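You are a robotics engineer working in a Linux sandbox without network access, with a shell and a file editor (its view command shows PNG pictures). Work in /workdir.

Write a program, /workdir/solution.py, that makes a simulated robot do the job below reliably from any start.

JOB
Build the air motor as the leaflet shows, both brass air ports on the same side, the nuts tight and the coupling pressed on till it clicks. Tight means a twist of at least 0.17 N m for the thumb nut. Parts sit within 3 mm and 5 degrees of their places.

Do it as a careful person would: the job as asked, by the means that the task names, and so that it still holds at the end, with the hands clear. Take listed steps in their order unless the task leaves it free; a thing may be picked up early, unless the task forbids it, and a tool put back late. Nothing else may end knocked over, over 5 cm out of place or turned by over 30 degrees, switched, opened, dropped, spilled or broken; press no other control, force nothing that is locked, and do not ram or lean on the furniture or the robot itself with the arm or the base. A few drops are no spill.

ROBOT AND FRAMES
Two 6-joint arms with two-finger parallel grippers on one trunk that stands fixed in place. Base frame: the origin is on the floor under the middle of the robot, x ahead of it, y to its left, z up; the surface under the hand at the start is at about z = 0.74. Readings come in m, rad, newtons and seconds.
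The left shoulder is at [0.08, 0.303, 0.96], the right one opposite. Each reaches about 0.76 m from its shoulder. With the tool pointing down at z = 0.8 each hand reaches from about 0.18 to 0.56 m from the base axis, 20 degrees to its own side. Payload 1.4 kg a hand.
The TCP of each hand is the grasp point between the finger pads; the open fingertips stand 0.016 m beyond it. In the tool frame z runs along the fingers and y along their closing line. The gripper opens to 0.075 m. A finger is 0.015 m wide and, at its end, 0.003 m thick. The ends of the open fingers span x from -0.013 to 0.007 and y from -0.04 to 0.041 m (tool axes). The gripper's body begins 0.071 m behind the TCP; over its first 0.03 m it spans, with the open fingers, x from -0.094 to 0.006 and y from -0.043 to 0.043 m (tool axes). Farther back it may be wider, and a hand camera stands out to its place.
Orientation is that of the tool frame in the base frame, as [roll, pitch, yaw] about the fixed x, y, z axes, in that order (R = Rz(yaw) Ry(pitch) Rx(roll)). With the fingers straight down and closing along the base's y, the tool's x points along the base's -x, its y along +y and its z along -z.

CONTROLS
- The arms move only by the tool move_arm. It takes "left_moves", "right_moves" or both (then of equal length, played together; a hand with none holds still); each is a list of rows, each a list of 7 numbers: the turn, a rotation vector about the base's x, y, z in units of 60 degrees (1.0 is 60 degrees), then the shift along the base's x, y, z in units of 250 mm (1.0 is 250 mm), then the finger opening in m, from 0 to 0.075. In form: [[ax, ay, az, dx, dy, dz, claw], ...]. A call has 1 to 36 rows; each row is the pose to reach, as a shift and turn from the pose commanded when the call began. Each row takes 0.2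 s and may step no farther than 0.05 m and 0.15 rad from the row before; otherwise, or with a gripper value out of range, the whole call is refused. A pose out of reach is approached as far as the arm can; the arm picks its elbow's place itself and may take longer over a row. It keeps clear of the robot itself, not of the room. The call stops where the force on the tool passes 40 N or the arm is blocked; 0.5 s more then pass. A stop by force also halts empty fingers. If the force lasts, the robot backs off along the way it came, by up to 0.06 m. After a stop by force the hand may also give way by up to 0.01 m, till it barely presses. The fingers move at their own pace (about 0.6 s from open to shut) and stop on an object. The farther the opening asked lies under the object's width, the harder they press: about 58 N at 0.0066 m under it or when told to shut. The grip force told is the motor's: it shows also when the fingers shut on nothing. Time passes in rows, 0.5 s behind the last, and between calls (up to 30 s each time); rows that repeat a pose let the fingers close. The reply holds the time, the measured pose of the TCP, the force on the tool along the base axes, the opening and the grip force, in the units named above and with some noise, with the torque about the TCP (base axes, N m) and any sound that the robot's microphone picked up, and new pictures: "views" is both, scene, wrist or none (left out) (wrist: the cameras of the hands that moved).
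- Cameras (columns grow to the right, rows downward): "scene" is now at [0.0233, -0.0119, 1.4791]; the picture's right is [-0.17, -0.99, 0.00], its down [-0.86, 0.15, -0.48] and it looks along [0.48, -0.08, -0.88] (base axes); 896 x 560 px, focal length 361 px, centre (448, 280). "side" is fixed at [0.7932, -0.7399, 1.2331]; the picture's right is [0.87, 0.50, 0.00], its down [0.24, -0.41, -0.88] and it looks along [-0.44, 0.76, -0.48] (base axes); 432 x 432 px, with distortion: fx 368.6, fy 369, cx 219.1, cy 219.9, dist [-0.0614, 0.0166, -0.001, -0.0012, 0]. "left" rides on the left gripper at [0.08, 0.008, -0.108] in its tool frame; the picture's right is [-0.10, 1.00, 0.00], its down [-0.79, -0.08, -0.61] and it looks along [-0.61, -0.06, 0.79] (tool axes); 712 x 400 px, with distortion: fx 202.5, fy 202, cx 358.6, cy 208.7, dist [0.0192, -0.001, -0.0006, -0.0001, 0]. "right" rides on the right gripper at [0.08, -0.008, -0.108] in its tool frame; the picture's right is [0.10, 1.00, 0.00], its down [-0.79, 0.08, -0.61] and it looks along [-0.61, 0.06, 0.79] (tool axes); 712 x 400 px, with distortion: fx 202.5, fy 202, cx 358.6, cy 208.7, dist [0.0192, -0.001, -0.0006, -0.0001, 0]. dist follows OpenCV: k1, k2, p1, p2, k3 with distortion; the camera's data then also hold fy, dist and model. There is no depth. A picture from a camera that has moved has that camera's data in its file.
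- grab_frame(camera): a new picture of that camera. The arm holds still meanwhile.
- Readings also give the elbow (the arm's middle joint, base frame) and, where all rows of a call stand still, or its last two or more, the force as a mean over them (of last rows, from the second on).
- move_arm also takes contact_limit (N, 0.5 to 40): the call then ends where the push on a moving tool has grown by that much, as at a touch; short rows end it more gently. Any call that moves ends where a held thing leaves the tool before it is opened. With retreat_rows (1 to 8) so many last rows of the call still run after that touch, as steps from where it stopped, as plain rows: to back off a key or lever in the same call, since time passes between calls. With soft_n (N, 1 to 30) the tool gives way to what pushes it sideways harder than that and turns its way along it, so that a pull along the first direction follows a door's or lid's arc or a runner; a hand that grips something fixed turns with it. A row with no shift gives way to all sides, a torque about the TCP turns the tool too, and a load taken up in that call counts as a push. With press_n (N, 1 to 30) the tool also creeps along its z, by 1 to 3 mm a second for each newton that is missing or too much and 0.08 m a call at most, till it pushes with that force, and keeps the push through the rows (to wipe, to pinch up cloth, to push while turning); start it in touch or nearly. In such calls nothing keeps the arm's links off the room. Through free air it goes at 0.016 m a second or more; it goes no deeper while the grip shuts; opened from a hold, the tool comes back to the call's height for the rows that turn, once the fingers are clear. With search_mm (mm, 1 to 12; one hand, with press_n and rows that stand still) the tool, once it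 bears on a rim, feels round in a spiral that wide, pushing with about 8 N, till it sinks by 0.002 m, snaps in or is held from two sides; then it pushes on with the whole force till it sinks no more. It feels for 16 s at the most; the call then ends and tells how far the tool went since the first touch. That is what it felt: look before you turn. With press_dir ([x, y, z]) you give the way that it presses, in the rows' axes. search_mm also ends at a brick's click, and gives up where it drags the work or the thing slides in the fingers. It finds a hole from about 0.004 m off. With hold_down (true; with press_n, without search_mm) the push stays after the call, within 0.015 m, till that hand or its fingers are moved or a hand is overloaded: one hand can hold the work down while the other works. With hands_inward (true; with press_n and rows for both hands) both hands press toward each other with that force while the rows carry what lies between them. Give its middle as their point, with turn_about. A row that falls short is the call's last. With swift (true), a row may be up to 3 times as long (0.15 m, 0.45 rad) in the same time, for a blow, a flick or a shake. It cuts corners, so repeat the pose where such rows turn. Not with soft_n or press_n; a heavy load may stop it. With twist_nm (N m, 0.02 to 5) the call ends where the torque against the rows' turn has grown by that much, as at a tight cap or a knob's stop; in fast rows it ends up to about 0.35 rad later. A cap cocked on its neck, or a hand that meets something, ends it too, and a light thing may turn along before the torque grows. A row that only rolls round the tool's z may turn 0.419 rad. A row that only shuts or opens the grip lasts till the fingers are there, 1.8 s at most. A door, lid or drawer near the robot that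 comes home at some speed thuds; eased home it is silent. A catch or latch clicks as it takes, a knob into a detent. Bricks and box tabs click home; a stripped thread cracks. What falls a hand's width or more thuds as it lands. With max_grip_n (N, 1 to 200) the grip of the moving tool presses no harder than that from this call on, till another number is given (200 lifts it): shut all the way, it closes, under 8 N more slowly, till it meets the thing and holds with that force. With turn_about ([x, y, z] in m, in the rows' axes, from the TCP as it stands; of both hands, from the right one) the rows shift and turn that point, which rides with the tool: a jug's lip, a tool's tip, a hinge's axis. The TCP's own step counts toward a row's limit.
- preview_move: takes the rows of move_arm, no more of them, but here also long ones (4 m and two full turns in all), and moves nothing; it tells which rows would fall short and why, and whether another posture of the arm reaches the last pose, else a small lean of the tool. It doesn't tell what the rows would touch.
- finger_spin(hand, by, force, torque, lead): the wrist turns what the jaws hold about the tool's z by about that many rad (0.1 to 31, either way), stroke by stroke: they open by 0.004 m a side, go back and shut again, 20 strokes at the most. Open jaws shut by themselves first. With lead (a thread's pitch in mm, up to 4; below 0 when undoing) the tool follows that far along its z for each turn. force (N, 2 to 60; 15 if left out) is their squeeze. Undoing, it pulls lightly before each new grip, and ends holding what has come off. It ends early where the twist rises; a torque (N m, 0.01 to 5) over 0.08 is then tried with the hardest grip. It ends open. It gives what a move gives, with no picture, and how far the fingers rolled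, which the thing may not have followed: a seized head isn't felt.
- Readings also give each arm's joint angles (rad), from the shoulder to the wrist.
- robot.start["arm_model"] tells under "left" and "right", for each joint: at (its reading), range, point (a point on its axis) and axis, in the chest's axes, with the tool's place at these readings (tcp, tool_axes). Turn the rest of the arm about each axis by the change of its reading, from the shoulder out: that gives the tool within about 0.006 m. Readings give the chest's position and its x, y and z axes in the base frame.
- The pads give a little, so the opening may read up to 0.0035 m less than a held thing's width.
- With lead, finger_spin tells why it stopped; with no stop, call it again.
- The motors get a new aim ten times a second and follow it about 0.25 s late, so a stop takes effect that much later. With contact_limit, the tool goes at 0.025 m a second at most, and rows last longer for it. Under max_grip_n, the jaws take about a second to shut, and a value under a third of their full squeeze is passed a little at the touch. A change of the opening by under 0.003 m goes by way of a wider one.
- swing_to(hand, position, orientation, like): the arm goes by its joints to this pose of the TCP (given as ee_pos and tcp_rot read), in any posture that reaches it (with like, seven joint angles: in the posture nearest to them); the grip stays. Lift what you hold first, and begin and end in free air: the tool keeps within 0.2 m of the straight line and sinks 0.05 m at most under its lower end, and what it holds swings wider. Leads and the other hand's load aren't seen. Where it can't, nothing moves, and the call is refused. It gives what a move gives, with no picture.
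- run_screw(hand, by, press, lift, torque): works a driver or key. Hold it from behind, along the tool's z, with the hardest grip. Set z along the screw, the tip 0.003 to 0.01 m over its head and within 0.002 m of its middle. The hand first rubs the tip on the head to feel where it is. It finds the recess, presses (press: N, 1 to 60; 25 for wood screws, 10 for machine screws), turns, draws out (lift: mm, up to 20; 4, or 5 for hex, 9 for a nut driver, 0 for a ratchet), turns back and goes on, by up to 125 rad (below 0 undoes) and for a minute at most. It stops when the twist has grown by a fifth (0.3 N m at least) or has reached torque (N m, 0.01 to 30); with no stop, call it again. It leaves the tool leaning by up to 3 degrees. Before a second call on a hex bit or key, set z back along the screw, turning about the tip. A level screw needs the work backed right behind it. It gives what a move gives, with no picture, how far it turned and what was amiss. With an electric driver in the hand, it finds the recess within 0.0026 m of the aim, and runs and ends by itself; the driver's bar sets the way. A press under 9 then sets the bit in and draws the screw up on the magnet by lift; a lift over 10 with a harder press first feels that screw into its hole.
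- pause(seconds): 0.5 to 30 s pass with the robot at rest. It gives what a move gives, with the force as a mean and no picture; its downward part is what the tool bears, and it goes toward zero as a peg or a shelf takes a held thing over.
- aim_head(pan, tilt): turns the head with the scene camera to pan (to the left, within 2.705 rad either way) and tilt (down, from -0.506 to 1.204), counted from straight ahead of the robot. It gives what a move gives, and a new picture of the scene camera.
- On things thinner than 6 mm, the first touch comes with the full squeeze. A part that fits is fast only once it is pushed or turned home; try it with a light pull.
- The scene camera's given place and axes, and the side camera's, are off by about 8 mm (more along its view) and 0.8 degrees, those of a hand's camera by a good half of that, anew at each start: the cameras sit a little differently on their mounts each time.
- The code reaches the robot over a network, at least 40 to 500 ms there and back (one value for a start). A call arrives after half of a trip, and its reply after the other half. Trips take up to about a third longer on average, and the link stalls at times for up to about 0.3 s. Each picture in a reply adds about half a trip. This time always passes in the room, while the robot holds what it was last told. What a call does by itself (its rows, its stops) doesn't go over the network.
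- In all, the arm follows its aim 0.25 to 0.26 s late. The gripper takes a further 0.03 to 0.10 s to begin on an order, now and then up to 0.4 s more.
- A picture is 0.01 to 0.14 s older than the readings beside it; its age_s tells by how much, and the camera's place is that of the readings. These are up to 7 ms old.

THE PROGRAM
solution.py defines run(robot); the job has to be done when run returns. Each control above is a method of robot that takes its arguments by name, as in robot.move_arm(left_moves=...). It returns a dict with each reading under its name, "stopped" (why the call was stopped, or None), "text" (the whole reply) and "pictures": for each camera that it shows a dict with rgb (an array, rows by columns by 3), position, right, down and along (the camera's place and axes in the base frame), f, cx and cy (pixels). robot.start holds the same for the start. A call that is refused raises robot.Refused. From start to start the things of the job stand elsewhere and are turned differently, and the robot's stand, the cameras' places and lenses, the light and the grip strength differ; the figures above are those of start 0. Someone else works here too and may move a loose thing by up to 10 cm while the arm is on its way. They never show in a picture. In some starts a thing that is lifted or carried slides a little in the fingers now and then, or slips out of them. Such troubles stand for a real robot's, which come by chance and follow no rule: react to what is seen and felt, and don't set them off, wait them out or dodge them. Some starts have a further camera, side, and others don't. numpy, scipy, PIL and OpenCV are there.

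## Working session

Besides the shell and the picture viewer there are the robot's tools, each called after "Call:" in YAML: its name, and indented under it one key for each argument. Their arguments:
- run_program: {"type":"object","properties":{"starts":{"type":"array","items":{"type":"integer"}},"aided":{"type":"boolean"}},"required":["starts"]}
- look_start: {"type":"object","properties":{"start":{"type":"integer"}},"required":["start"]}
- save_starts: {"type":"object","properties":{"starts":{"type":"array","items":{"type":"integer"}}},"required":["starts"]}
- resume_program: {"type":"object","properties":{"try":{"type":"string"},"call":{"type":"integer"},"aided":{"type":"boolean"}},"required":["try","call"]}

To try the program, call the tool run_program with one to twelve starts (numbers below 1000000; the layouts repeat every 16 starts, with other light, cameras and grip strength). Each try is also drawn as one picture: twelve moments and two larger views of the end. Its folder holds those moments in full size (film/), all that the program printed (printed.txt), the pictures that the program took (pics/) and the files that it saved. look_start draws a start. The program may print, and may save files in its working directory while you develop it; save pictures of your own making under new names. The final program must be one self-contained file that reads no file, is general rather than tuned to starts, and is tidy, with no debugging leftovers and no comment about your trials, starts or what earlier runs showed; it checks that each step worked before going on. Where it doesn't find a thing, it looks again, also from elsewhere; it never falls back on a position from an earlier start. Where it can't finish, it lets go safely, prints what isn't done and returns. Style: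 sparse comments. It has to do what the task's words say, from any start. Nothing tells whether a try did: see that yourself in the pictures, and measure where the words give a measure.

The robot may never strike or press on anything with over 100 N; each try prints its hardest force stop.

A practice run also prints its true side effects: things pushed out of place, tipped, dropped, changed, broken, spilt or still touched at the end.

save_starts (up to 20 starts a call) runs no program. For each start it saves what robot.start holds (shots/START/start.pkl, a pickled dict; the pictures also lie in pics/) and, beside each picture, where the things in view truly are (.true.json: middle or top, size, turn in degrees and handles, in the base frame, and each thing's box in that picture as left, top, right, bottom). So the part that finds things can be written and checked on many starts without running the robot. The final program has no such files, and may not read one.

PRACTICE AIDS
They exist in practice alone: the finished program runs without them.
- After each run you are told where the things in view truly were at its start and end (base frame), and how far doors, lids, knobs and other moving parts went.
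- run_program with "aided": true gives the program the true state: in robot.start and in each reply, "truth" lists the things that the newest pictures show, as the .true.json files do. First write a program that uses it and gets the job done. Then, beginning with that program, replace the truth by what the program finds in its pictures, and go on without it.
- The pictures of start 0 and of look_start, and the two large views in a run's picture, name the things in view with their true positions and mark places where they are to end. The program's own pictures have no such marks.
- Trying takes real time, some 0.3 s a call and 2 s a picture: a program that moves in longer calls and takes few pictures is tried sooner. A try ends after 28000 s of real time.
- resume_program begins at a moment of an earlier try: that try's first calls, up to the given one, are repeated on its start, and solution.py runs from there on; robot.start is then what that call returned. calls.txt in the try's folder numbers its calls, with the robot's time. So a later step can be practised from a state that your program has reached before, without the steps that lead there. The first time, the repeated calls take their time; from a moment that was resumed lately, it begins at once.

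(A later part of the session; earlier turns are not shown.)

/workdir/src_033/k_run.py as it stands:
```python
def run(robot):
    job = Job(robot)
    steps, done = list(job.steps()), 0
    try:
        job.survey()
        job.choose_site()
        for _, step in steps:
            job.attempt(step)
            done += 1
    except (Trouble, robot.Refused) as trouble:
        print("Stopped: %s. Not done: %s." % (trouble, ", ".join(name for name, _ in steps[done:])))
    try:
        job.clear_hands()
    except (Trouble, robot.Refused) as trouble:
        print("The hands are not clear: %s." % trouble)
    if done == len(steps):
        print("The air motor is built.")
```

```bash
cd /workdir && cat src/j_job.py src/k_run.py
```

```text
# ---------------------------------------------------------------- the job

class Seat:
    """Where a kind of part belongs on another. Heights are over that place, in mm: the part first meets something at
    `entry`, is lowered by `stages`, and may be left under `enough`. It ends with the given play (mm, degrees)."""

    def __init__(self, kind, on, place, entry, stages, enough, play, tilts=(-15, 30), turn=0.0, headings=AROUND):
        self.kind, self.on, self.rel, self.play = kind, on, pose(rz(turn), np.array(place) * MM), spread(*play)
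        self.entry, self.stages, self.enough = entry * MM, np.array(stages) * MM, enough * MM
        self.tilts, self.headings, self.rise = tilts, headings, self.entry - self.stages[-1] + 0.02
        self.thing = self.arm = self.hold = self.turn = None

    def pose(self):
        return self.on.pose() @ self.rel

    def targets(self):
        turns = np.arange(0, 2 * np.pi - 0.01, SHAPES[self.kind].period or 2 * np.pi)
        return spun([shifted(self.pose(), UP * self.stages[-1])], turns)

    def over(self, height, offset=(0, 0), turn=0.0):
        """The tool's pose that holds the part at a height. The rotor keeps to the middle of the bore till it is low."""
        T = self.pose() @ self.turn @ pose(rz(turn), [*offset, height]) @ inv(self.thing.rel)
        return shifted(T, self.on.pose()[:3, 1] * 0.002 * ramp(height, 0.01, 0.013) * (self.kind == "rotor"))

    def height(self):
        return (inv(self.pose()) @ self.thing.pose())[2, 3]

    def filled(self):
        """Whether the part has got there and is out of the fingers."""
        return bool(self.thing) and self.thing is not self.arm.held \
            and norm((inv(self.pose()) @ self.thing.pose())[:2, 3]) < 0.006


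PITCH, LEAD_IN, TIGHT = 1 * MM, 6 * MM, 0.44
ROLL_STIFFNESS = 7.0
TRIES = 6


class Job(Hands):
    # ------------------------------------------------------------ lowering a part into its seat

    def loose(self, kind):
        return min((t for t in self.scene.all(kind) if t not in self.built),
                   key=lambda t: (t.parent is self.world, t is not self.sought, norm(t.pose()[:2, 3] - [0.3, 0])))

    def see_both(self, arm):
        marks = self.landmarks(arm.held)
        if not set(self.see_held(arm, *marks, watch=self.base)) & set(marks):
            self.sought = self.base
            raise Trouble("the motor is not where it was")

    def carry_to(self, seat):
        seat.thing = None
        plan = self.fetch(self.loose(seat.kind), seat.targets, seat.rise, seat.tilts, seat.headings)
        seat.thing, seat.arm, seat.hold = plan.thing, plan.arm, plan.target @ plan.hold
        seat.turn = pose(rz(heading(inv(seat.pose()) @ plan.target)))
        T = seat.over(seat.entry + 0.02)
        plan.arm.other.park()
        plan.arm.travel([T, *plan.arm.raised(T, self.motor_top() + 0.012)][-1])
        self.see_both(plan.arm)

    def line_up(self, seat):
        """Brings the part to rest just over the opening."""
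        arm = seat.arm
        for _ in range(3):
            arm.line(seat.over(seat.entry + 0.016))
            arm.trim = -STICK * UP
            arm.sink(seat.over(seat.entry + 0.009), 0.8)
            arm.sink(seat.over(seat.entry + 0.005), 0.6)
            self.see_both(arm)
            if norm(arm.miss(seat.over(seat.entry + 0.005))) < 0.003:
                break
        arm.sink(seat.over(seat.entry + 0.003), 0.5)
        arm.sink(seat.over(seat.entry + 0.0015), 0.5)
        note("  lined up", mm(arm.miss(seat.over(seat.entry + 0.0015))), state(arm))

    def wiggle(self, arm, at, radius, turn, push):
        """Pushes down while circling and twisting about the pose at(offset, turn), which frees a part from a chamfer."""
        angles = np.arange(19) * np.pi / 3
        radii = radius * np.minimum(angles / (2 * np.pi), 1) * np.minimum((angles[-1] - angles) / 3, 1)
        poses = [at(r * rz(a)[:2, 0], turn * np.sin(a * 2 / 3)) for a, r in zip(angles, radii)]
        self.base.loosen(spread([0.7, 0.7, 0], [0, 0, 1]))
        arm.follow([shifted(T, arm.trim * [1, 1, 0]) for T in poses], push=push)

    def lower(self, seat, height):
        """Lets the part down to a height. Says whether it got there."""
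        arm, near = seat.arm, height + min(0.002, 0.4 * (seat.enough - seat.stages[-1]))
        arm.sink(seat.over(height), step=0.003)
        note("  lower", seat.kind, mm(height), mm((inv(seat.pose()) @ seat.thing.pose())[:3, 3]), state(arm))
        for radius, goal in ((0.002, near), (0.004, max(near, seat.enough))):
            if seat.height() > goal:
                self.wiggle(arm, lambda *way: seat.over(height, *way), radius, (1.5 if seat.thing.shape.period else 6) * DEG, 2)
                note("  wiggle", mm(radius), mm((inv(seat.pose()) @ seat.thing.pose())[:3, 3]), state(arm))
        return seat.height() < height + 0.002

    def insert(self, seat):
        """Fetches a part and lowers it as far as it goes. It stays in the fingers."""
        self.carry_to(seat)
        for _ in range(3):
            self.line_up(seat)
            for height in seat.stages:
                if not self.lower(seat, height):
                    break
            if seat.height() < seat.enough:
                return
            seat.thing.loosen(spread([0.4, 0, 0.4], [0, 1.5, 0]), seat.arm.pose())
        raise Trouble("the %s does not go in" % seat.kind)

    def leave(self, seat):
        self.release(seat.arm, seat.arm.grip.narrow)
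        self.lift(seat.arm, 0.03)

    def assume(self, seat, height=0.0):
        """Takes it that the part is at a height over its seat."""
        seat.thing.reset(seat.on, seat.rel @ pose(None, UP * height), seat.play)
        if seat.thing not in self.built:
            self.built.append(seat.thing)

    def inspect(self, arm, seat, height=0.0):
        """How far the part stands over that height, as a hand's camera sees it; infinite if it is not there."""
        thing, cocks = seat.thing, seat.kind == "bearing"
        if not arm or norm(arm.pose()[:3, 3] - seat.pose()[:3, 3]) > 0.16:
            arm = self.peek(seat.pose()[:3, 3], 0 if arm else 40 * DEG)
        self.assume(seat, height)
        self.base.loosen(spread([0.7, 0.7, 0], [0, 0, 0.7]))
        thing.loosen(spread([0.2, 0.2, 4], [6, 6, 0] if cocks else [1.5, 1.5, 0]))
        found = arm.look(thing, *self.landmarks(thing), watch=self.base)
        rel = inv(seat.pose()) @ thing.pose()
        note("INSPECT", thing.name, thing in found, show(rel))
        return rel[2, 3] - height + cocks * thing.shape.radius * np.sin(lean(rel)) if thing in found else np.inf

    def confirm(self, seat, most, height=0.0):
        """Makes sure that a part that was left is down in its seat. If not, it counts as loose again."""
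        if self.inspect(seat.arm, seat, height) > most and self.inspect(None, seat, height) > most:
            self.sought, seat.thing = seat.thing, None
            self.built.remove(self.sought)
            self.sought.attach(self.world)
            raise Trouble("the %s is not in its seat" % seat.kind)
        self.assume(seat, height)

    def press(self, seat, axes, top, opening, force, radius=0.0):
        """Pushes with the fingertips toward the height top over a seat. Says whether they got there."""
        arm = seat.arm

        def goal(height, offset=(0, 0)):
            return pose(axes, apply(seat.pose(), [*offset, top + height]) - 0.016 * axes[:, 2])

        self.assume(seat)
        if norm(arm.miss(goal(0.022))[:2]) > 0.02:
            arm.other.park()
            arm.travel(arm.raised(goal(0), self.motor_top() + 0.025)[-1], opening)
        arm.line(goal(0.022), opening)
        arm.look(*self.landmarks(seat.thing), watch=self.base)
        arm.trim = -STICK * UP
        arm.sink(goal(0.014), 0.8)
        with suppress(Stopped):
            arm.sink(goal(0), step=0.004)
            arm.sink(goal(0), push=force, step=0.008)
            if radius:
                self.wiggle(arm, lambda offset, _: goal(0, offset), radius, 0, force)
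        down = arm.miss(goal(0))[2] > -0.0025
        note("  press", mm(arm.miss(goal(0))), state(arm))
        arm.relax()
        self.lift(arm, 0.03)
        return down

    # ------------------------------------------------------------ the steps

    def choose_site(self):
        """The motor is built where both hands reach it, its ports facing away, so that each can work at one stud."""
        def cost(spot):
            return 8 * norm(spot[:2] - [0.34, 0]) + sum(1 + 9 * ("rack" in t.name) for t in self.in_the_way(spot))

        self.site = pose(rz(np.pi / 2), min(np.array(block((0.32, 0.34, 0.36), np.linspace(-0.04, 0.04, 5), [TABLE])), key=cost))

    def in_the_way(self, spot):
        return [t for t in self.scene.things if not t.rides_on(self.base)
                and norm(apply(t.pose(), t.shape.skin)[:, :2] - spot[:2]).min() < 0.05 + 0.5 * t.shape.height]

    def place_base(self):
        d = twist(self.site, self.base.pose())
        if norm(d[:3]) > 0.03 or norm(d[3:]) > 20 * DEG:
            for thing in self.in_the_way(self.site[:3, 3]):
                if "rack" not in thing.name:
                    self.set_aside(thing)
            self.set_down(self.fetch(self.base, lambda: [self.site], 0.025))
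        if not self.built and self.face_port(self.base):
            raise Trouble("the port of the base is on the other side")
        self.built = self.built or [self.base]

    def fit_part(self, seat):
        if not seat.filled():
            self.insert(seat)
            with suppress(Stopped):
                seat.arm.sink(seat.over(0), push=seat.arm.load + 3)
            note("  home", mm(seat.height()), state(seat.arm))
            self.leave(seat)
        self.confirm(seat, 0.003)

    def fit_bearing(self, seat):
        if not seat.filled():
            self.insert(seat)
            self.leave(seat)
        for force, radius in ((6, 0), (14, 0.0015), (20, 0.0025)):
            down = self.press(seat, tool_axes(heading(seat.hold) + np.pi), 0.008, 0.016, force, radius)
            seat.arm.fingers(0.04)
            if down and self.inspect(seat.arm, seat) < 0.0035:
                return self.assume(seat)
        self.confirm(seat, 0.003)

    @staticmethod
    def turn_for(rotor, slot):
        """The turn of the rotor that brings a slot to the wide side of the bore."""
        return wrap((slot + 1) * np.pi / 2 - heading(rotor.rel))

    def turn_rotor(self, rotor, slot, offset=0.0):
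        by = self.turn_for(rotor, slot) + offset
        if abs(by) < 8 * DEG:
            return
        plan = plan_carry(self.scene, self.arms, rotor, [rotor.pose() @ pose(rz(by))], 0.02, (0, 0), [SHAFT], sweep=by)
        if not plan:
            raise Trouble("no hand can turn the rotor")
        arm = plan.arm
        note("TURN", by / DEG, arm.side)
        self.come_to(plan)
        self.close_on(arm, rotor, SHAFT)
        hold, start = inv(rotor.pose()) @ arm.pose(), arm.pose()
        try:
            arm.follow([rotor.pose() @ pose(rz(a)) @ hold for a in np.linspace(0, by, 2 + int(abs(by) / 0.13))[1:]])
        finally:
            rotor.turn(rz(heading(arm.pose()) - heading(start)))
            rotor.loosen(spread([0.2, 0.2, 0.1], [0.3, 0.3, 3]))
            self.base.loosen(spread([0.5, 0.5, 0], [0, 0, 0.7]))
        arm.relax()
        arm.fingers(SHAFT.wide)
        self.lift(arm)
        arm.look(rotor, *self.landmarks(rotor), watch=self.base)
        note("  rotor", show(rotor.rel))

    def fit_vane(self, seat, slot):
        rotor = seat.on

        def cost(offset):
            total, by = 2 * offset ** 2, self.turn_for(rotor, slot) + offset
            for a in (by - 5 * DEG, by + 5 * DEG):
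                targets = [rotor.pose() @ pose(rz(a)) @ inv(rotor.pose()) @ T for T in seat.targets()]
                plan = total < np.inf and plan_carry(self.scene, self.arms, self.loose("vane"), targets, seat.rise, seat.tilts)
                total += plan.cost / 2 if plan else np.inf
            return total + 0.3 * (abs(by) > 8 * DEG)

        if not seat.filled():
            self.turn_rotor(rotor, slot, min(np.array([0, 20, -20, 35, -35, 48, -48]) * DEG, key=cost))
            self.insert(seat)
            self.leave(seat)
        if self.inspect(seat.arm, seat) > 0.005:
            self.press(seat, seat.hold[:3, :3], 0.042, 0.001, 3)
            self.confirm(seat, 0.005)
        self.assume(seat)

    def start_nut(self, seat):
        if not seat.filled():
            self.insert(seat)
            seat.arm.sink(seat.over(LEAD_IN), push=2)
            self.leave(seat)
        self.confirm(seat, 0.003, LEAD_IN)

    def nut_on(self, seat):
        return seat.thing, self.left if seat.pose()[1, 3] > self.base.pose()[1, 3] else self.right

    @staticmethod
    def on_nut(nut, yaw):
        return pose(None, nut.pose()[:3, 3]) @ NUT.tool(yaw, 0)

    def roll(self, arm, nut, to, lead=0.0, **options):
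        """Turns the hand round the nut's axis to a heading. Returns the reply and how far it went clockwise."""
        out = np.arctan2(*arm.outward(nut.pose())[1::-1])

        def now():
            return out + wrap(heading(arm.pose()) + np.pi - out)

        start = now()
        steps = np.linspace(start, to, 2 + int(abs(to - start) / 0.135))[1:]
        reply = arm.follow([shifted(self.on_nut(nut, a), UP * lead * (a - start) / (2 * np.pi)) for a in steps], **options)
        return reply, start - now()

    def grip_nut(self, arm, nut, yaw):
        self.roll(arm, nut, yaw)
        self.base.loosen(spread([0.7, 0.7, 0], [0, 0, 2]))
        if nut not in arm.look(nut, *self.landmarks(nut), watch=self.base):
            raise Trouble("the nut is not to be seen")
        arm.line(self.on_nut(nut, yaw))
        self.close_on(arm, nut, NUT)

    @staticmethod
    def free_nut(arm):
        arm.relax()
        arm.fingers(NUT.wide)

    def stroke(self, arm, nut, first, last, twist_nm):
        """One turn of the nut by the fingers. Says whether the twist rose."""
        self.grip_nut(arm, nut, first)
        reply, turned = self.roll(arm, nut, last, PITCH, push=5, twist_nm=twist_nm)
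        nut.rel = shifted(nut.rel, -UP * PITCH * turned / (2 * np.pi))
        nut.loosen(spread([0, 0, 0.1], 0))
        note("  stroke", round(turned / DEG), "height", mm(nut.rel[2, 3] - 0.07), state(arm))
        self.free_nut(arm)
        return bool(reply["stopped"])

    def reach_nut(self, arm, nut, yaw, alone):
        self.come_to(Plan(0, arm, nut, NUT, inv(nut.pose()) @ self.on_nut(nut, yaw), None), alone)

    def run_nut_down(self, seat):
        """Spins a nut till it is about a turn from the plate."""
        nut, arm = self.nut_on(seat)
        out = np.arctan2(*arm.outward(nut.pose())[1::-1])

        def span():
            ends = []
            for sign in (1, -1):
                ways = out + sign * np.arange(0, 125, 5) * DEG
                ends.append(ways[max(0, np.argmin([arm.reach(self.on_nut(nut, a)) > 0.09 for a in ways] + [0]) - 1)])
            return ends

        self.reach_nut(arm, nut, out, True)
        for _ in range(30):
            first, last = span()
            spare = (nut.rel[2, 3] - 0.07 - 0.6 * MM) / PITCH * 2 * np.pi
            if spare < 0.6 or self.stroke(arm, nut, first, max(last, first - spare), 0.28):
                return self.clear_hands()
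        raise Trouble("the nut does not run down")

    def hold_motor(self, arm):
        plan = plan_carry(self.scene, [arm], self.base, [self.base.pose()], 0.025, (59, 61), [FLANKS])
        if not plan:
            raise Trouble("no hand can hold the motor")
        note("HOLD", show(self.base.pose() @ plan.hold))
        self.come_to(plan)
        self.close_on(arm, self.base, FLANKS)
        arm.relax()
        self.base.loosen(spread([1.5, 1.5, 0], [0, 0, 2]))
        arm.look(*self.landmarks(self.base), watch=self.base)

    def tighten(self, seat):
        """One hand holds the motor by its flanks while the other turns the nut home."""
        nut, arm = self.nut_on(seat)
        self.hold_motor(arm.other)
        middle = wrap(heading(arm.other.pose()) + np.pi / 2, np.pi) + np.sign(SHOULDER[arm.side][1]) * 33 * DEG
        first, last = middle + 29 * DEG, middle - 29 * DEG
        self.reach_nut(arm, nut, first, False)
        for _ in range(30):
            if self.stroke(arm, nut, first, last, 0.28) and self.pull_tight(arm, nut, first, last):
                break
        else:
            raise Trouble("the nut does not get tight")
        seated = self.inspect(arm, seat) < 0.0025
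        self.clear_hands()
        if not seated:
            raise Trouble("the nut jams above the plate")

    def pull_tight(self, arm, nut, first, last):
        """Winds up the soft wrist by the angle that the wanted twist takes, till the nut follows no more."""
        self.grip_nut(arm, nut, first)
        twists, angle = [], TIGHT / ROLL_STIFFNESS + 0.9 * DEG
        while len(twists) < 30 and wrap(heading(arm.pose()) + np.pi - last) > 0:
            reply = arm.follow([self.on_nut(nut, heading(arm.pose()) + np.pi - angle)], hold=4)
            twists.append(reply[arm.side + "_torque"][2])
            note("  tight %.1f %.2f" % (heading(arm.pose()) / DEG, twists[-1]), "holder", reply[arm.other.side + "_torque"][2], "lag %.2f" % (rotvec(arm.command[:3, :3] @ arm.tool.reading[:3, :3].T)[2] / DEG))
            if len(twists) > 2 and (np.mean(twists[-2:]) > TIGHT or max(twists[-3:]) < 0.55 * TIGHT):
                break
        self.free_nut(arm)
        return np.mean(twists[-2:]) > 0.9 * TIGHT

    def fit_coupling(self, seat):
        self.insert(seat)
        arm, clicked = seat.arm, False
        for push in np.arange(4, 32, 3):
            with suppress(Stopped):
                arm.sink(seat.over(max(0, seat.height() - 0.002)), push=push, step=0.01)
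            note("  push", push, mm(seat.height()), state(arm))
            if clicked:
                break
            clicked = "snap" in arm.reply["text"] or "click" in arm.reply["text"]
        here = arm.pose()
        with suppress(Stopped):
            for share in (0.6, 0.3, 0):
                arm.follow([here], push=share * push, hold=0)
        if not clicked and seat.height() > 0.001:
            raise Trouble("the coupling did not click")
        self.release(arm, arm.grip.narrow)
        self.assume(seat)

    def steps(self):
        """The steps of the leaflet, each as its name, a method and the arguments."""
        base, rotor = self.base, self.scene.all("rotor")[0]
        yield "placing the base", self.place_base
        yield "the lower bearing", self.fit_bearing, Seat(
            "bearing", base, [0, 0, 8], 8, (4,), 5.6, ([0.15, 0.15, 0.1], 0.2), (-15, 38), headings=(0, np.pi))
        yield "the cylinder", self.fit_part, Seat(
            "cylinder", base, [0, 0, 16], 66, (60, 48, 36, 24, 12, 4, 0), 5, ([0.4, 0.4, 0.1], [0.1, 0.1, 0.7]))
        yield "the rotor", self.fit_part, Seat(
            "rotor", base, [0, 0, 7.3], 39.5, (33, 22, 13, 10, 4, 0), 5, ([0.4, 0.4, 0.2], [0.3, 0.3, 2]), (-15, 45), np.pi / 2)
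        for slot in range(4):
            a = -slot * np.pi / 2
            yield "vane %d" % (slot + 1), self.fit_vane, Seat(
                "vane", rotor, rz(a) @ [15, 0, 8.7], 39.5, (33.5, 26, 20), 28, ([1.2, 0.2, 0.3], [0.5, 1.5, 2]), (30, 65), a), slot
        for slot in (4, 5):
            yield "turning the vanes in", self.turn_rotor, rotor, slot
        yield "the end plate", self.fit_part, Seat(
            "plate", base, [0, 0, 56], 28.5, (25, 20, 12, 4, 0), 5, ([0.5, 0.5, 0.1], [0.1, 0.1, 0.9]))
        yield "the upper bearing", self.fit_bearing, Seat(
            "bearing", base, [0, 0, 62], 22.5, (17, 9.5), 16, ([0.5, 0.5, 0.1], 0.2), (-15, 45))
        nuts = [Seat("nut", base, [x, 0, 70], 12, (6.5,), 9.5, ([0.15, 0.15, 0.3], 0.1), (-15, 45)) for x in STUDS]
        for name, step in (("starting", self.start_nut), ("running down", self.run_nut_down), ("tightening", self.tighten)):
            for number, seat in enumerate(nuts):
                yield "%s nut %d" % (name, number + 1), step, seat
        yield "the coupling", self.fit_coupling, Seat(
            "coupling", base, [0, 0, 72], 12.5, (8,), 10.5, ([0.5, 0.5, 0.3], 0.5), (0, 10))

    def prepare(self):
        for number in range(2):
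            with suppress(Trouble):
                self.survey(number)
                break
        else:
            self.survey(2)
        self.choose_site()

    def attempt(self, step, *arguments):
        """Does a step. After a failure the bench is looked over, and the step is tried in another way."""
        for number in range(TRIES):
            try:
                if number:
                    self.clear_hands(GRIPS if number % 2 else ["vane"])
                    self.take_stock()
                self.place_base()
                step(*arguments)
                break
            except Exception as trouble:
                note("TROUBLE", repr(trouble), "" if isinstance(trouble, Trouble) else traceback.format_exc())
                if number == TRIES - 1:
                    raise
                for arm in self.arms:
                    arm.failures.append(arm.pose())
        self.left.failures, self.right.failures, self.sought = [], [], None
def run(robot):
    job, todo = Job(robot), [("the whole motor",)]
    try:
        job.prepare()
        todo = list(job.steps())
        while todo:
            job.attempt(*todo[0][1:])
            todo.pop(0)
    except Exception as trouble:
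        print("Stopped, since %s. Not done: %s." % (trouble, ", ".join(step[0] for step in todo)))
    for last in (False, False, True):
        try:
            job.clear_hands()
            break
        except Exception as trouble:
            if last:
                print("The hands are not clear, since %s." % trouble)
    if not todo:
        print("The air motor is built.")
```

```bash
cd /workdir && ls dev runs runs/037_start33 | head -150 && cat dev/hook.py dev/util.py dev/common.py dev/ed.py
```

```text
dev:
ba0.py
ba1.py
bl0.py
chaos.py
cks.txt
clean.py
col0.py
common.py
crops.py
ed.py
err1.py
err2.py
err3.py
ex1.py
ex2.py
ex3.py
exlib.py
fake.py
fing0.py
fing1.py
fr0.py
fr1.py
fr2.py
full.py
hook.py
kin0.py
lg.sh
mk.sh
models0.py
mont.py
mv.py
over.py
over2.py
parts_dim.py
pl0.py
q1.py
q2.py
q3.py
q4.py
q5.py
rect.py
sd0.py
sd1.py
sd2.py
slam0.py
t1.py
t10.py
t11.py
t12.py
t13.py
t14.py
t15.py
t16.py
t17.py
t18.py
t2.py
t20.py
t21.py
t3.py
t30.py
t36.py
t4.py
t5.py
t6.py
t7.py
t8.py
t9.py
t_lie.py
tlib.py
tr.py
util.py
vis0.py

runs:
002_start0
003_start12
004_start12
005_start12
006_start12
007_start12
008_start12
009_start1
009_start12
009_start2
010_start1
010_start2
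011_start0
011_start12
011_start2
011_start9
012_start0
012_start11
012_start12
013_start0
014_start0
015_start12
016_start12
017_start12
018_start12
019_start12
020_start12
021_start12
022_start12
023_start12
024_start12
025_start12
026_start12
027_start12
028_start12
029_start160
029_start161
029_start162
029_start163
029_start164
029_start165
029_start166
029_start167
030_start1
030_start10
030_start13
030_start3
030_start6
030_start9
031_start0
031_start1
031_start10
031_start12
032_start0
032_start11
032_start14
032_start15
032_start2
032_start4
032_start5
032_start7
032_start8
033_start16
033_start18
033_start19
033_start20
033_start21
033_start23
033_start26
033_start27
033_start30
033_start31
034_start10
034_start3
035_start16
# ---- dev hook
np.set_printoptions(precision=3,suppress=True,linewidth=170)
_log=open('dev.log','a',buffering=1)
_tl=open('truth.jsonl','a',buffering=1); RING=[]
class Spy:
    def __init__(s,robot,n=0): s.r=robot; s.n=n; s.start=robot.start; s.Refused=robot.Refused; s.clock=0; s.truth=None; s.all={}
    def __getattr__(s,k):
        f=getattr(s.r,k)
        def g(**kw):
            r=f(**kw); s.n+=1; s.clock=r.get('clock',s.clock); s.truth=r.get('truth',s.truth); s.all.update({(t['name'],*np.round(t['centre'][:2],2)):t for t in r.get('truth',[])})
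            if r.get('truth'): print(json.dumps([s.n,s.clock,[[t['name'].split()[-1],t['centre'],t.get('yaw'),t.get('tilt'),t['foot_top_z']] for t in r['truth']]]),file=_tl)
            extra=[l for l in r['text'].split('\n') if not l.startswith(('left_','right_','clock','chest','head','left joints','right joints','truth'))]
            if k!='grab_frame' and (extra or r['stopped']): note('  <%s>'%k,extra)
            return r
        return g
SPY=None
def note(*w):
    print('%4d %6.1f'%(SPY.n,SPY.clock),*w,file=_log)
    if w[0] in ('TROUBLE','FAILED'):
        for n,b in RING: open('v%04d.pkl'%n,'wb').write(b)
        RING.clear(); checkpoint(SPY.job,'trouble')
_fit=Scene.fit
def err(t):
    if not SPY.truth or "rack" in t.name: return ''
    c=apply(t.pose(),[0,-0.0015*(t.name in('base','cylinder')),t.shape.height/2]); L=[x for x in SPY.truth if x['name'].split()[-1]==t.name]
    if not L: return '?'
    x=min(L,key=lambda x:norm(c-x['centre'])); return 'E%s%s z%.0f-%.0f'%(t.name[:2],mm(c-x['centre']),*(np.array(x['foot_top_z'])*1e3-740))+(' t%s'%x['tilt'] if x['tilt'] else '')+(' y%.0f'%(wrap(heading(t.pose())-x['yaw']*DEG,t.shape.period)/DEG) if t.shape.period else '')
def _spyfit(s,view,wanted=(),extra=3):
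    kw=dict(extra=extra)
    snap=io.BytesIO(); _P(snap).dump((s,view,wanted,kw)); open('v%04d.pkl'%SPY.n,'wb').write(snap.getvalue()) if SNAP else 0
    RING.append((SPY.n,snap.getvalue())); del RING[:-5]
    t0=time.time(); before=view.camera.pose(); rel={t:inv(before)@t.pose() for t in wanted}; found=_fit(s,view,wanted,**kw); after=view.camera.pose()
    outs=[Outline(view,t,s.things+s.tools) for t in dict.fromkeys([*found,*wanted])]
    note('  look',getattr(view.camera.parent,'side','head')[0],'%.1fs'%(time.time()-t0),' '.join('%s%s %.2f/%.2f/%.0f'%(t.name[:4],'*'*(t in wanted),m.share,m.tint,m.surprise) for t,m in found.items()),'MISS' if set(wanted)-set(found) else '',*[t.name for t in wanted if t not in found],
         *['| d%s %s'%(t.name[:3],f6(twist(rel[t],inv(after)@t.pose()))) for t in wanted[:1]],*[err(t) for t in wanted[:2]])
    cv2.imwrite('raw%04d.png'%SPY.n,view.rgb[...,::-1]) if SNAP else 0; cv2.imwrite('o%04d.jpg'%SPY.n,draw(view,[(o,o.rel) for o in outs if len(o.P)]),[1,90])
    return found
Scene.fit=_spyfit
SNAP=False
_play=Arm.play
def _spyplay(s,commands,opening=None,**kw):
    r=_play(s,commands,opening,**kw)
    with open('moves.pkl','ab') as f: pickle.dump(dict(n=SPY.n,side=s.side,cmd=s.command,read=s.tool.reading,F=r[s.side+'_wrist_force'],Tq=r[s.side+'_torque'],held=s.held and s.held.name,kw=kw,true=s.pose()),f)
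    return r
Arm.play=_spyplay
def checkpoint(job,name=''):
    save(job,'ck%d.pkl'%SPY.n); note('CHECKPOINT',SPY.n,name)
def from_truth(job,T):
    sc=job.scene
    for n in 'base cylinder plate rotor nut coupling bearing vane'.split():
        for t in T.get(n,[]):
            Tt=pose(rz(t['yaw']*DEG),[*t['centre'][:2],t['foot_top_z'][0]])
            if n in('base','cylinder'): Tt=Tt@pose(None,[0,0.0015,0])
            sc.add(n,Tt,spread([0.6,0.6,0.05 if n not in('bearing','vane') else 0.3],[0.05,0.05,0.5 if SHAPES[n].period else 0.01] if n!='vane' else [1.5,1,1]))
    v=np.mean([t['centre'] for t in T['vane']],0); a=rz(T['vane'][0]['yaw']*DEG)
    sc.add('vane rack',pose(a,[*v[:2],0.74]),spread([1,1,0.05],[0.05,0.05,0.5]))
    b=np.mean([t['centre'] for t in T['bearing']],0)
    sc.add('bearing rack',pose(a,np.r_[b[:2],0.74]+a@[0,0.03,0]),spread([1,1,0.05],[0.05,0.05,0.5]))
    sc.walls=np.array([[0.71+0.6*z,y,0.74+z] for z in np.arange(0,0.27,0.02) for y in np.arange(-0.2,0.2,0.02)])
def state(arm): 
    r=arm.reply; s=arm.side
    return 'read-cmd %s F %s Tq %s gap %.4f'%(mm(arm.tool.reading[:3,3]-arm.command[:3,3]),r[s+'_wrist_force'],r[s+'_torque'],r[s+'_finger_gap'])
def begin(robot,resume=None):
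    global SPY
    SPY=Spy(robot,int(resume.split('ck')[-1][:-4]) if resume else 0)
    SPY.job=load('/workdir/runs/'+resume,SPY) if resume else Job(SPY)
    return SPY.job
def draw(v,outs,s=2,box=None):
    im=cv2.resize(v.rgb[...,::-1],None,fx=s,fy=s,interpolation=cv2.INTER_CUBIC)
    for o,rel in outs:
        for p,w in zip(v.pixels(apply(rel,o.P)),o.weight): cv2.circle(im,tuple(np.round(((p+0.5)*s-0.5)*16).astype(int).tolist()),8*(s>3)+4,(0,0,255) if w>=1 else (0,255,255),-1,cv2.LINE_AA,4)
    return im if box is None else im[box[1]*s:box[3]*s,box[0]*s:box[2]*s]
def truth(r):
    T={}
    for t in r['truth']: T.setdefault(t['name'].split()[-1],[]).append(t)
    return T
def f6(d): return np.round(np.asarray(d)*[1e3,1e3,1e3,57.3,57.3,57.3],1).tolist()
def mm(p): return np.round(np.asarray(p)*1e3,1).tolist()
def show(T): return '%s yaw %.1f lean %.1f'%(mm(T[:3,3]),heading(T)/DEG,lean(T)/DEG)
class Fx:
    def __init__(s,T,shape=None,name=''): s.T=T; s.shape=shape; s.name=name
    def pose(s): return s.T
import pickle,io,time,json,os
class _P(pickle.Pickler):
    def persistent_id(s,o):
        if isinstance(o,Shape): return 'shape:'+[k for k,v in SHAPES.items() if v is o][0]
        if type(o).__name__=='Spy': return 'robot:'
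        if isinstance(o,type) and globals().get(o.__name__) is o and o.__module__==Scene.__module__: return 'class:'+o.__name__
        if isinstance(o,View): o.maps={}; o.__dict__.pop('oriented',None); o.__dict__.pop('tone',None)
class _U(pickle.Unpickler):
    robot=None
    def persistent_load(s,p):
        k,n=p.split(':'); return SHAPES[n] if k=='shape' else globals()[n] if k=='class' else s.robot
def save(o,path):
    with open(path,'wb') as f: _P(f).dump(o)
def load(path,robot=None):
    with open(path,'rb') as f:
        u=_U(f); u.robot=robot; return u.load()
import sys,pickle,json,glob,time,os
import numpy as np
np.set_printoptions(precision=3,suppress=True,linewidth=170)
for f in sorted(glob.glob('/workdir/src/*.py')): exec(compile(open(f).read(),f,'exec'))
exec(compile(open('/workdir/dev/util.py').read(),'util','exec'))
def moves(run):
    f=open(sorted(glob.glob('/workdir/runs/%s*/moves.pkl'%run),key=len)[0],'rb'); M={}
    try:
        while 1: m=pickle.load(f); M[m['n']]=m
    except EOFError: return M
def _p(f): return '/workdir/'+(f if '.' in f else 'src/'+f+'.py')
def sub(f,a,b,n=1):
    f=_p(f); s=open(f).read(); assert s.count(a)>=1,(f,a); assert n==0 or s.count(a)==n,(f,a,s.count(a)); open(f,'w').write(s.replace(a,b))
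def cut(f,a,b,new):
    f=_p(f); s=open(f).read(); i=s.index(a); j=s.index(b,i) if b else len(s); open(f,'w').write(s[:i]+new+s[j:])
```

```bash
cd /workdir && cat dev/fake.py; cat dev/cks.txt; head -40 runs/037_start33/dev.log; head -30 runs/037_start33/calls.txt | cut -c1-200; ls runs/037_start33/pics | head -30; nproc; free -g
```

```text
# offline kinematic stand-in: python3 dev/fake.py RUN/ckN.pkl ...
exec(open('/workdir/dev/common.py').read())
import traceback
LOG=[]
def note(*w): LOG.append(' '.join(map(str,w)))
def state(arm): return ''
class Spy:
    class Refused(Exception): pass
    def __init__(s): s.t=0; s.n=0; s.width=0.02; s.tq=0
    def move_arm(s,**kw):
        s.n+=1
        for arm in s.job.arms:
            rows=kw.get(arm.side+'_moves')
            if not rows: continue
            assert len(rows)<=36; last=np.zeros(7)
            for r in np.array(rows):
                assert norm(r[3:6]-last[3:6])*0.25<=0.05 and norm(rotvec(rot(r[:3]*60*DEG)@rot(last[:3]*60*DEG).T))<=0.15*(3 if kw.get('swift') else 1) and 0<=r[6]<=0.075,(r,last); last=r
            T=pose(rot(last[:3]*60*DEG)@arm.command[:3,:3],arm.command[:3,3]+last[3:6]*0.25); s.t+=0.2*len(rows)+0.6
            q=joints(arm.side,T)
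            if q is not None and arm.load:
                Tt=arm.tool.true_pose(q); force=arm.load*Tt[2,:3]; point=apply(arm.held.rel,arm.held.shape.middle)
                T=forward(arm.side,q-jacobian(arm.side,q).T@np.r_[force,np.cross(point,force)]/STIFFNESS)
            s.r[arm.side+'_ee_pos']=T[:3,3]; s.r[arm.side+'_tcp_rot']=Rotation.from_matrix(T[:3,:3]).as_euler('xyz')
            s.r[arm.side+'_finger_gap']=last[6] or s.width; s.r[arm.side+'_torque']=[0,0,0.6]
        s.r['stopped']='twist' if 'twist_nm' in kw and s.job.holding else None; s.r['text']='snap'
        return dict(s.r)
    def pause(s,**kw): return dict(s.r)
    def swing_to(s,hand,position,orientation): s.r[hand+'_ee_pos']=np.array(position); s.r[hand+'_tcp_rot']=np.array(orientation); return dict(s.r)
def upgrade(job):
    job.base=job.scene.all('base')[0]; job.sought=None
    for a in job.arms: a.adrift=False; a.failures=[]
    for t in job.scene.things: t.parent=t.parent or job.world
class M: merit=1; share=1
def fake():
    Scene.fit=lambda s,view,wanted=(),extra=3:{t:M for t in wanted}
    Scene.has_moved=lambda *a:False
    Arm.view=lambda s:None
    Bench.take_stock=lambda s:None
    co=Hands.close_on
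    def close_on(s,arm,thing,grip): s.robot.width=grip.width; s.holding=getattr(s,'holding',0) or grip is FLANKS; co(arm,thing,grip)
    Hands.close_on=close_on
fake(); TRIES=1
def play(job,tag,verbose=False):
    upgrade(job); R=job.robot; R.job=job; R.r={}; job.holding=False
    for a in job.arms: R.r.update({k:v for k,v in a.reply.items() if k.startswith(a.side)})
    LOG.clear(); t0=time.time(); name='site'
    try:
        job.choose_site()
        for name,*step in job.steps(): note('STEP',name); job.attempt(*step)
        job.clear_hands(); res='ok'
    except Exception as e:
        res='FAILED %s: %r'%(name,e)
        if not isinstance(e,Trouble) or verbose: traceback.print_exc()
    picks=[l.split() for l in LOG if l.startswith('PICK')]
    print(tag,res,'%.0fs cpu, %.0fs, %d calls'%(time.time()-t0,R.t,R.n),mm(job.site[:2,3]),' '.join('%s%s%.0f'%(p[1][:2],p[2][0].upper(),180-float(p[10])) for p in picks),'relays',LOG.count('RELAY'),flush=True)
    if verbose: print('\n'.join(l for l in LOG if not l.startswith('  ')))
    return res
if __name__=='__main__':
    for p in sys.argv[1:]:
        if p!='-v': play(load(p,Spy()),p.split('/')[-2],'-v' in sys.argv)
runs/030_start10/ck26.pkl runs/030_start13/ck30.pkl runs/030_start3/ck31.pkl runs/030_start6/ck27.pkl runs/030_start9/ck35.pkl runs/031_start1/ck32.pkl runs/031_start12/ck26.pkl runs/032_start11/ck32.pkl runs/032_start14/ck25.pkl runs/032_start15/ck29.pkl runs/032_start2/ck23.pkl runs/032_start4/ck26.pkl runs/032_start5/ck25.pkl runs/032_start7/ck34.pkl runs/032_start8/ck24.pkl
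   3    5.4   look h 4.5s cyli* 0.90/0.66/0 plat* 0.81/0.94/0 bear* 0.80/0.55/0 bear* 0.73/0.58/0 base* 0.82/0.73/0 nut* 0.80/0.71/0 nut* 0.84/0.68/0 roto* 0.83/0.37/0 coup* 0.83/0.48/0 vane* 0.79/0.39/0 bear* 0.87/0.55/0  | dcyl [-2.0, 0.0, -4.1, -0.3, 0.2, 0.3] Ecy[-0.2, 5.0, -0.1] z0-40 y0 Epl[2.8, 2.6, -0.1] z0-14 y1
   5   15.9   look l 0.9s cyli* 0.79/0.90/2 base 0.79/0.43/3 plat 0.79/0.76/0 nut 0.84/0.68/0 nut 0.84/0.68/0 bear 0.85/0.34/1  | dcyl [-1.1, -5.1, -11.1, -3.0, -1.1, -2.2] Ecy[1.4, 3.3, -0.1] z0-40 y-0
   8   24.1   look r 0.6s vane 0.92/0.74/6 vane 0.94/0.69/11 vane 0.86/0.64/10 MISS plate | dpla [-24.7, -22.8, -15.5, 0.5, 4.3, 0.2] Epl[1.4, -9.6, -0.1] z0-14 y0
   8   24.1   FOUND plate [440.4, -371.6, 739.9] yaw 23.3 lean 0.2 -> [439.9, -339.1, 740.2] yaw 24.7 lean 0.5 1.30
   8   24.1   look r 0.2s plat* 0.85/0.95/0  | dpla [-0.4, 0.2, 0.5, 0.2, 0.2, -0.2] Epl[1.2, 23.4, 0.2] z0-14 y2
  10   28.9   look r 4.5s plat* 0.81/0.74/9 cyli 0.58/0.71/26 roto 0.67/0.17/8  | dpla [-3.0, 0.1, 3.0, 2.3, 0.2, -1.2] Epl[0.5, 23.9, 0.2] z0-14 y0
  12   34.1   look r 0.6s bear 0.69/0.30/3 MISS vane rack | dvan [3.3, -0.9, 3.3, 0.1, -0.4, -0.5] 
  12   34.1   FOUND vane rack [525.1, -120.2, 740.0] yaw 0.5 lean 0.0 -> [515.3, -81.8, 740.3] yaw -0.2 lean 0.4 0.77
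  12   34.1   look r 0.4s vane* 0.76/0.29/0  | dvan [-1.5, -0.0, 2.1, 0.2, 0.1, 0.4] 
  14   39.0   look r 0.7s cyli 0.52/0.72/25 bear 0.69/0.03/6 vane* 0.67/0.39/4  | dvan [1.8, 6.4, 5.1, 1.7, -0.6, 0.1] 
  14   39.0   look r 0.9s vane* 0.59/-0.06/3 vane* 0.54/0.00/1 MISS vane vane | dvan [1.6, -0.7, 0.4, -0.0, 0.1, 0.1] Eva[7.9, -9.1, 0.4] z6-45 y0 Eva[7.7, -10.4, 0.3] z6-45 y0
  16   44.7   look r 1.9s vane 0.76/0.19/4 MISS nut | dnut [-3.1, -2.1, -3.4, -0.2, 0.5, -0.0] Enu[4.2, -7.8, -0.0] z0-26
  16   44.7   FOUND nut [414.2, -91.8, 740.0] yaw 0.0 lean 0.1 -> [404.4, -63.5, 740.0] yaw -0.1 lean 0.2 1.30
  16   44.7   look r 1.1s nut* 0.87/0.86/0  | dnut [-0.0, -0.0, 0.0, 0.0, 0.0, -0.0] Enu[-5.6, 20.4, 0.0] z0-26
  18   49.8   look r 1.9s cyli 0.51/0.76/7 MISS nut | dnut [-1.1, 1.9, 1.8, 0.3, 0.0, 0.1] Enu[-5.2, 19.3, 0.0] z0-26
  18   49.8   FOUND nut [404.8, -64.7, 740.0] yaw -0.1 lean 0.2 -> [405.1, -75.2, 739.8] yaw -0.0 lean 0.5 1.10
  18   49.8   look r 1.7s nut* 0.71/0.84/0  | dnut [-0.1, 0.2, -0.3, -0.0, 0.0, 0.0] Enu[-5.0, 8.7, -0.2] z0-26
  20   56.8   look r 1.1s plat 0.84/0.84/9 vane 0.80/0.32/17 MISS nut | dnut [1.3, 0.5, -0.3, 1.0, -0.3, -0.9] Enu[-4.1, 8.1, -0.2] z0-26
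  20   56.8   FOUND nut [405.9, -76.1, 739.8] yaw -0.0 lean 0.5 -> [405.9, -66.5, 739.7] yaw -0.0 lean 0.2 1.29
  20   56.8   look r 0.4s nut* 0.89/0.84/0  | dnut [0.3, -0.1, -0.3, -0.0, -0.1, -0.0] Enu[-4.1, 17.4, -0.3] z0-26
  22   63.0   look r 1.4s cyli 0.43/0.78/14 MISS nut | dnut [-4.4, 2.4, 0.3, 0.2, 0.4, 0.4] Enu[-3.7, 17.0, -0.3] z0-26
  22   63.0   FOUND nut [406.3, -67.0, 739.7] yaw -0.0 lean 0.2 -> [408.0, -75.4, 739.8] yaw -0.0 lean 0.6 1.19
  22   63.0   look r 0.4s nut* 0.79/0.84/0  | dnut [-0.0, 0.2, -0.2, -0.0, 0.0, 0.0] Enu[-1.9, 8.6, -0.2] z0-26
  24   68.5   look r 1.9s plat 0.89/0.90/6 MISS nut | dnut [-0.5, -3.1, -1.2, -0.2, 0.2, -0.4] Enu[-1.6, 8.8, -0.2] z0-26
  24   68.5   FOUND nut [408.4, -75.3, 739.8] yaw -0.0 lean 0.6 -> [410.2, -65.5, 740.0] yaw -0.1 lean 0.2 1.31
  24   68.5   look r 1.3s nut* 0.89/0.86/0  | dnut [-0.1, 0.0, 0.1, 0.0, -0.0, -0.0] Enu[0.0, 18.4, 0.0] z0-26
  26   75.5   look h 4.9s cyli* 0.90/0.66/1 plat* 0.80/0.95/0 bear* 0.80/0.55/0 bear* 0.75/0.54/0 base* 0.83/0.72/0 nut* 0.80/0.70/0 nut* 0.82/0.70/0 roto* 0.82/0.37/0 coup* 0.87/0.48/0 vane* 0.77/0.39/0 bear* 0.82/0.56/0  | dcyl [1.6, -0.1, 3.7, 0.3, 0.2, -0.3] Ecy[2.9, -7.2, 0.0] z0-40 y0 Epl[6.4, -11.5, 0.0] z0-14 y1
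  28   89.0   look l 3.6s cyli* 0.81/0.90/0 base 0.78/0.42/3 plat 0.81/0.73/1 nut 0.83/0.69/0 nut 0.83/0.70/0 vane 0.73/0.30/3  | dcyl [-0.1, 0.1, -0.4, -0.1, 0.1, 0.1] Ecy[2.7, -7.1, 0.0] z0-40 y0
  31   97.2   look r 1.4s vane 0.95/0.69/0 vane 0.93/0.67/1 MISS plate | dpla [-0.4, -3.1, -2.6, 1.1, -0.1, -0.1] Epl[5.6, -13.8, 0.0] z0-14 y1
  33  101.8   look r 1.9s cyli 0.68/0.73/3 nut 0.77/0.50/14 roto 0.82/0.14/14 MISS plate | dpla [-5.6, 6.9, 11.2, -1.7, 2.4, 0.3] Epl[3.3, -13.9, 0.0] z0-14 y1
  33  101.8   FOUND plate [442.3, -376.0, 740.0] yaw 23.9 lean 0.1 -> [442.8, -357.2, 739.6] yaw 22.5 lean 0.8 0.91
  33  101.8   look r 1.0s plat* 0.56/0.85/1  | dpla [1.1, 0.9, -0.9, 0.1, 0.3, -0.2] Epl[4.9, 4.7, -0.4] z0-14 y-1
  35  109.0   look r 0.4s  MISS plate | dpla [0.0, 0.0, 0.0, 0.0, 0.0, 0.0] Epl[4.9, 4.7, -0.4] z0-14 y-1
  37  115.3   look h 2.4s cyli* 0.73/0.66/0 plat* 0.81/0.95/0 bear* 0.81/0.54/0 bear* 0.76/0.56/0 base* 0.83/0.72/0 nut* 0.79/0.70/0 roto* 0.80/0.38/0 nut* 0.85/0.69/0 coup* 0.85/0.50/0 vane* 0.78/0.38/0 bear* 0.83/0.56/0  | dcyl [-0.6, 0.1, 1.4, 0.0, -0.1, -0.2] Ecy[0.5, -10.9, -0.0] z0-40 y-180 Epl[1.9, -12.2, -0.0] z0-14 y1
  39  128.0   look l 1.8s cyli* 0.68/0.89/0 base 0.79/0.41/0 plat 0.81/0.72/1 nut 0.85/0.67/1 nut 0.83/0.67/0 vane 0.68/0.29/3  | dcyl [1.1, -1.0, 0.3, -0.0, -0.1, 0.1] Ecy[1.0, -10.8, -0.0] z0-40 y-180
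  39  128.0   FLIP cylinder -49.30803804419607
  42  136.7   look r 0.8s plat* 0.84/0.93/18 vane 0.87/0.29/6 vane 0.99/0.51/0 vane 0.88/0.66/0 vane 0.86/0.64/1  | dpla [16.3, 28.8, -6.0, 1.3, -1.9, 1.1] Epl[1.0, -3.3, -0.0] z0-14 y0
  44  141.2   look r 1.2s nut 0.90/0.77/3 base 0.89/0.47/0 vane* 0.83/0.25/2 coup 0.83/0.39/0  | dvan [-0.4, -2.3, -6.2, -0.5, 0.5, 0.1] 
  44  141.2   look r 1.2s vane* 0.93/0.65/1 vane* 0.92/0.61/0 vane* 0.97/0.63/0 vane* 0.92/0.58/0  | dvan [-0.2, -0.2, 0.1, -1.0, 0.4, -0.0] Eva[1.4, -1.7, 0.5] z6-45 y0 Eva[1.4, -1.3, 0.5] z6-45 y0
  46  145.4   look r 0.9s cyli 0.93/0.91/1 nut* 0.89/0.87/2 roto 0.84/0.20/4 nut 0.92/0.65/0 bear 0.76/0.19/1 vane 0.84/0.28/0  | dnut [0.8, 2.4, 0.2, 0.0, -0.2, 0.4] Enu[1.1, -0.7, -0.0] z0-26
1 2.6 s move_arm
2 4.2 s move_arm
3 5.4 s aim_head
4 15.9 s move_arm
5 16.0 s grab_frame
6 20.8 s move_arm
7 24.1 s move_arm
8 24.2 s grab_frame
9 28.9 s move_arm
10 29.0 s grab_frame
11 34.1 s move_arm
12 34.1 s grab_frame
13 39.0 s move_arm
14 39.1 s grab_frame
15 44.7 s move_arm
16 44.7 s grab_frame
17 49.8 s move_arm
18 49.9 s grab_frame
19 56.8 s move_arm
20 56.8 s grab_frame
21 63.0 s move_arm
22 63.0 s grab_frame
23 68.5 s move_arm
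24 68.6 s grab_frame
25 74.4 s move_arm
26 75.5 s aim_head
27 89.0 s move_arm
28 89.0 s grab_frame
29 93.9 s move_arm
30 97.2 s move_arm
000_left.json
000_left.png
000_right.json
000_right.png
000_scene.json
000_scene.png
000_side.json
000_side.png
003_scene.json
003_scene.png
006_left.json
006_left.png
010_right.json
010_right.png
012_right.json
012_right.png
015_right.json
015_right.png
017_right.json
017_right.png
020_right.json
020_right.png
023_right.json
023_right.png
026_right.json
026_right.png
029_right.json
029_right.png
032_right.json
032_right.png
2
               total        used        free      shared  buff/cache   available
Mem:               3           0           3           0           0           3
Swap:              0           0           0
```

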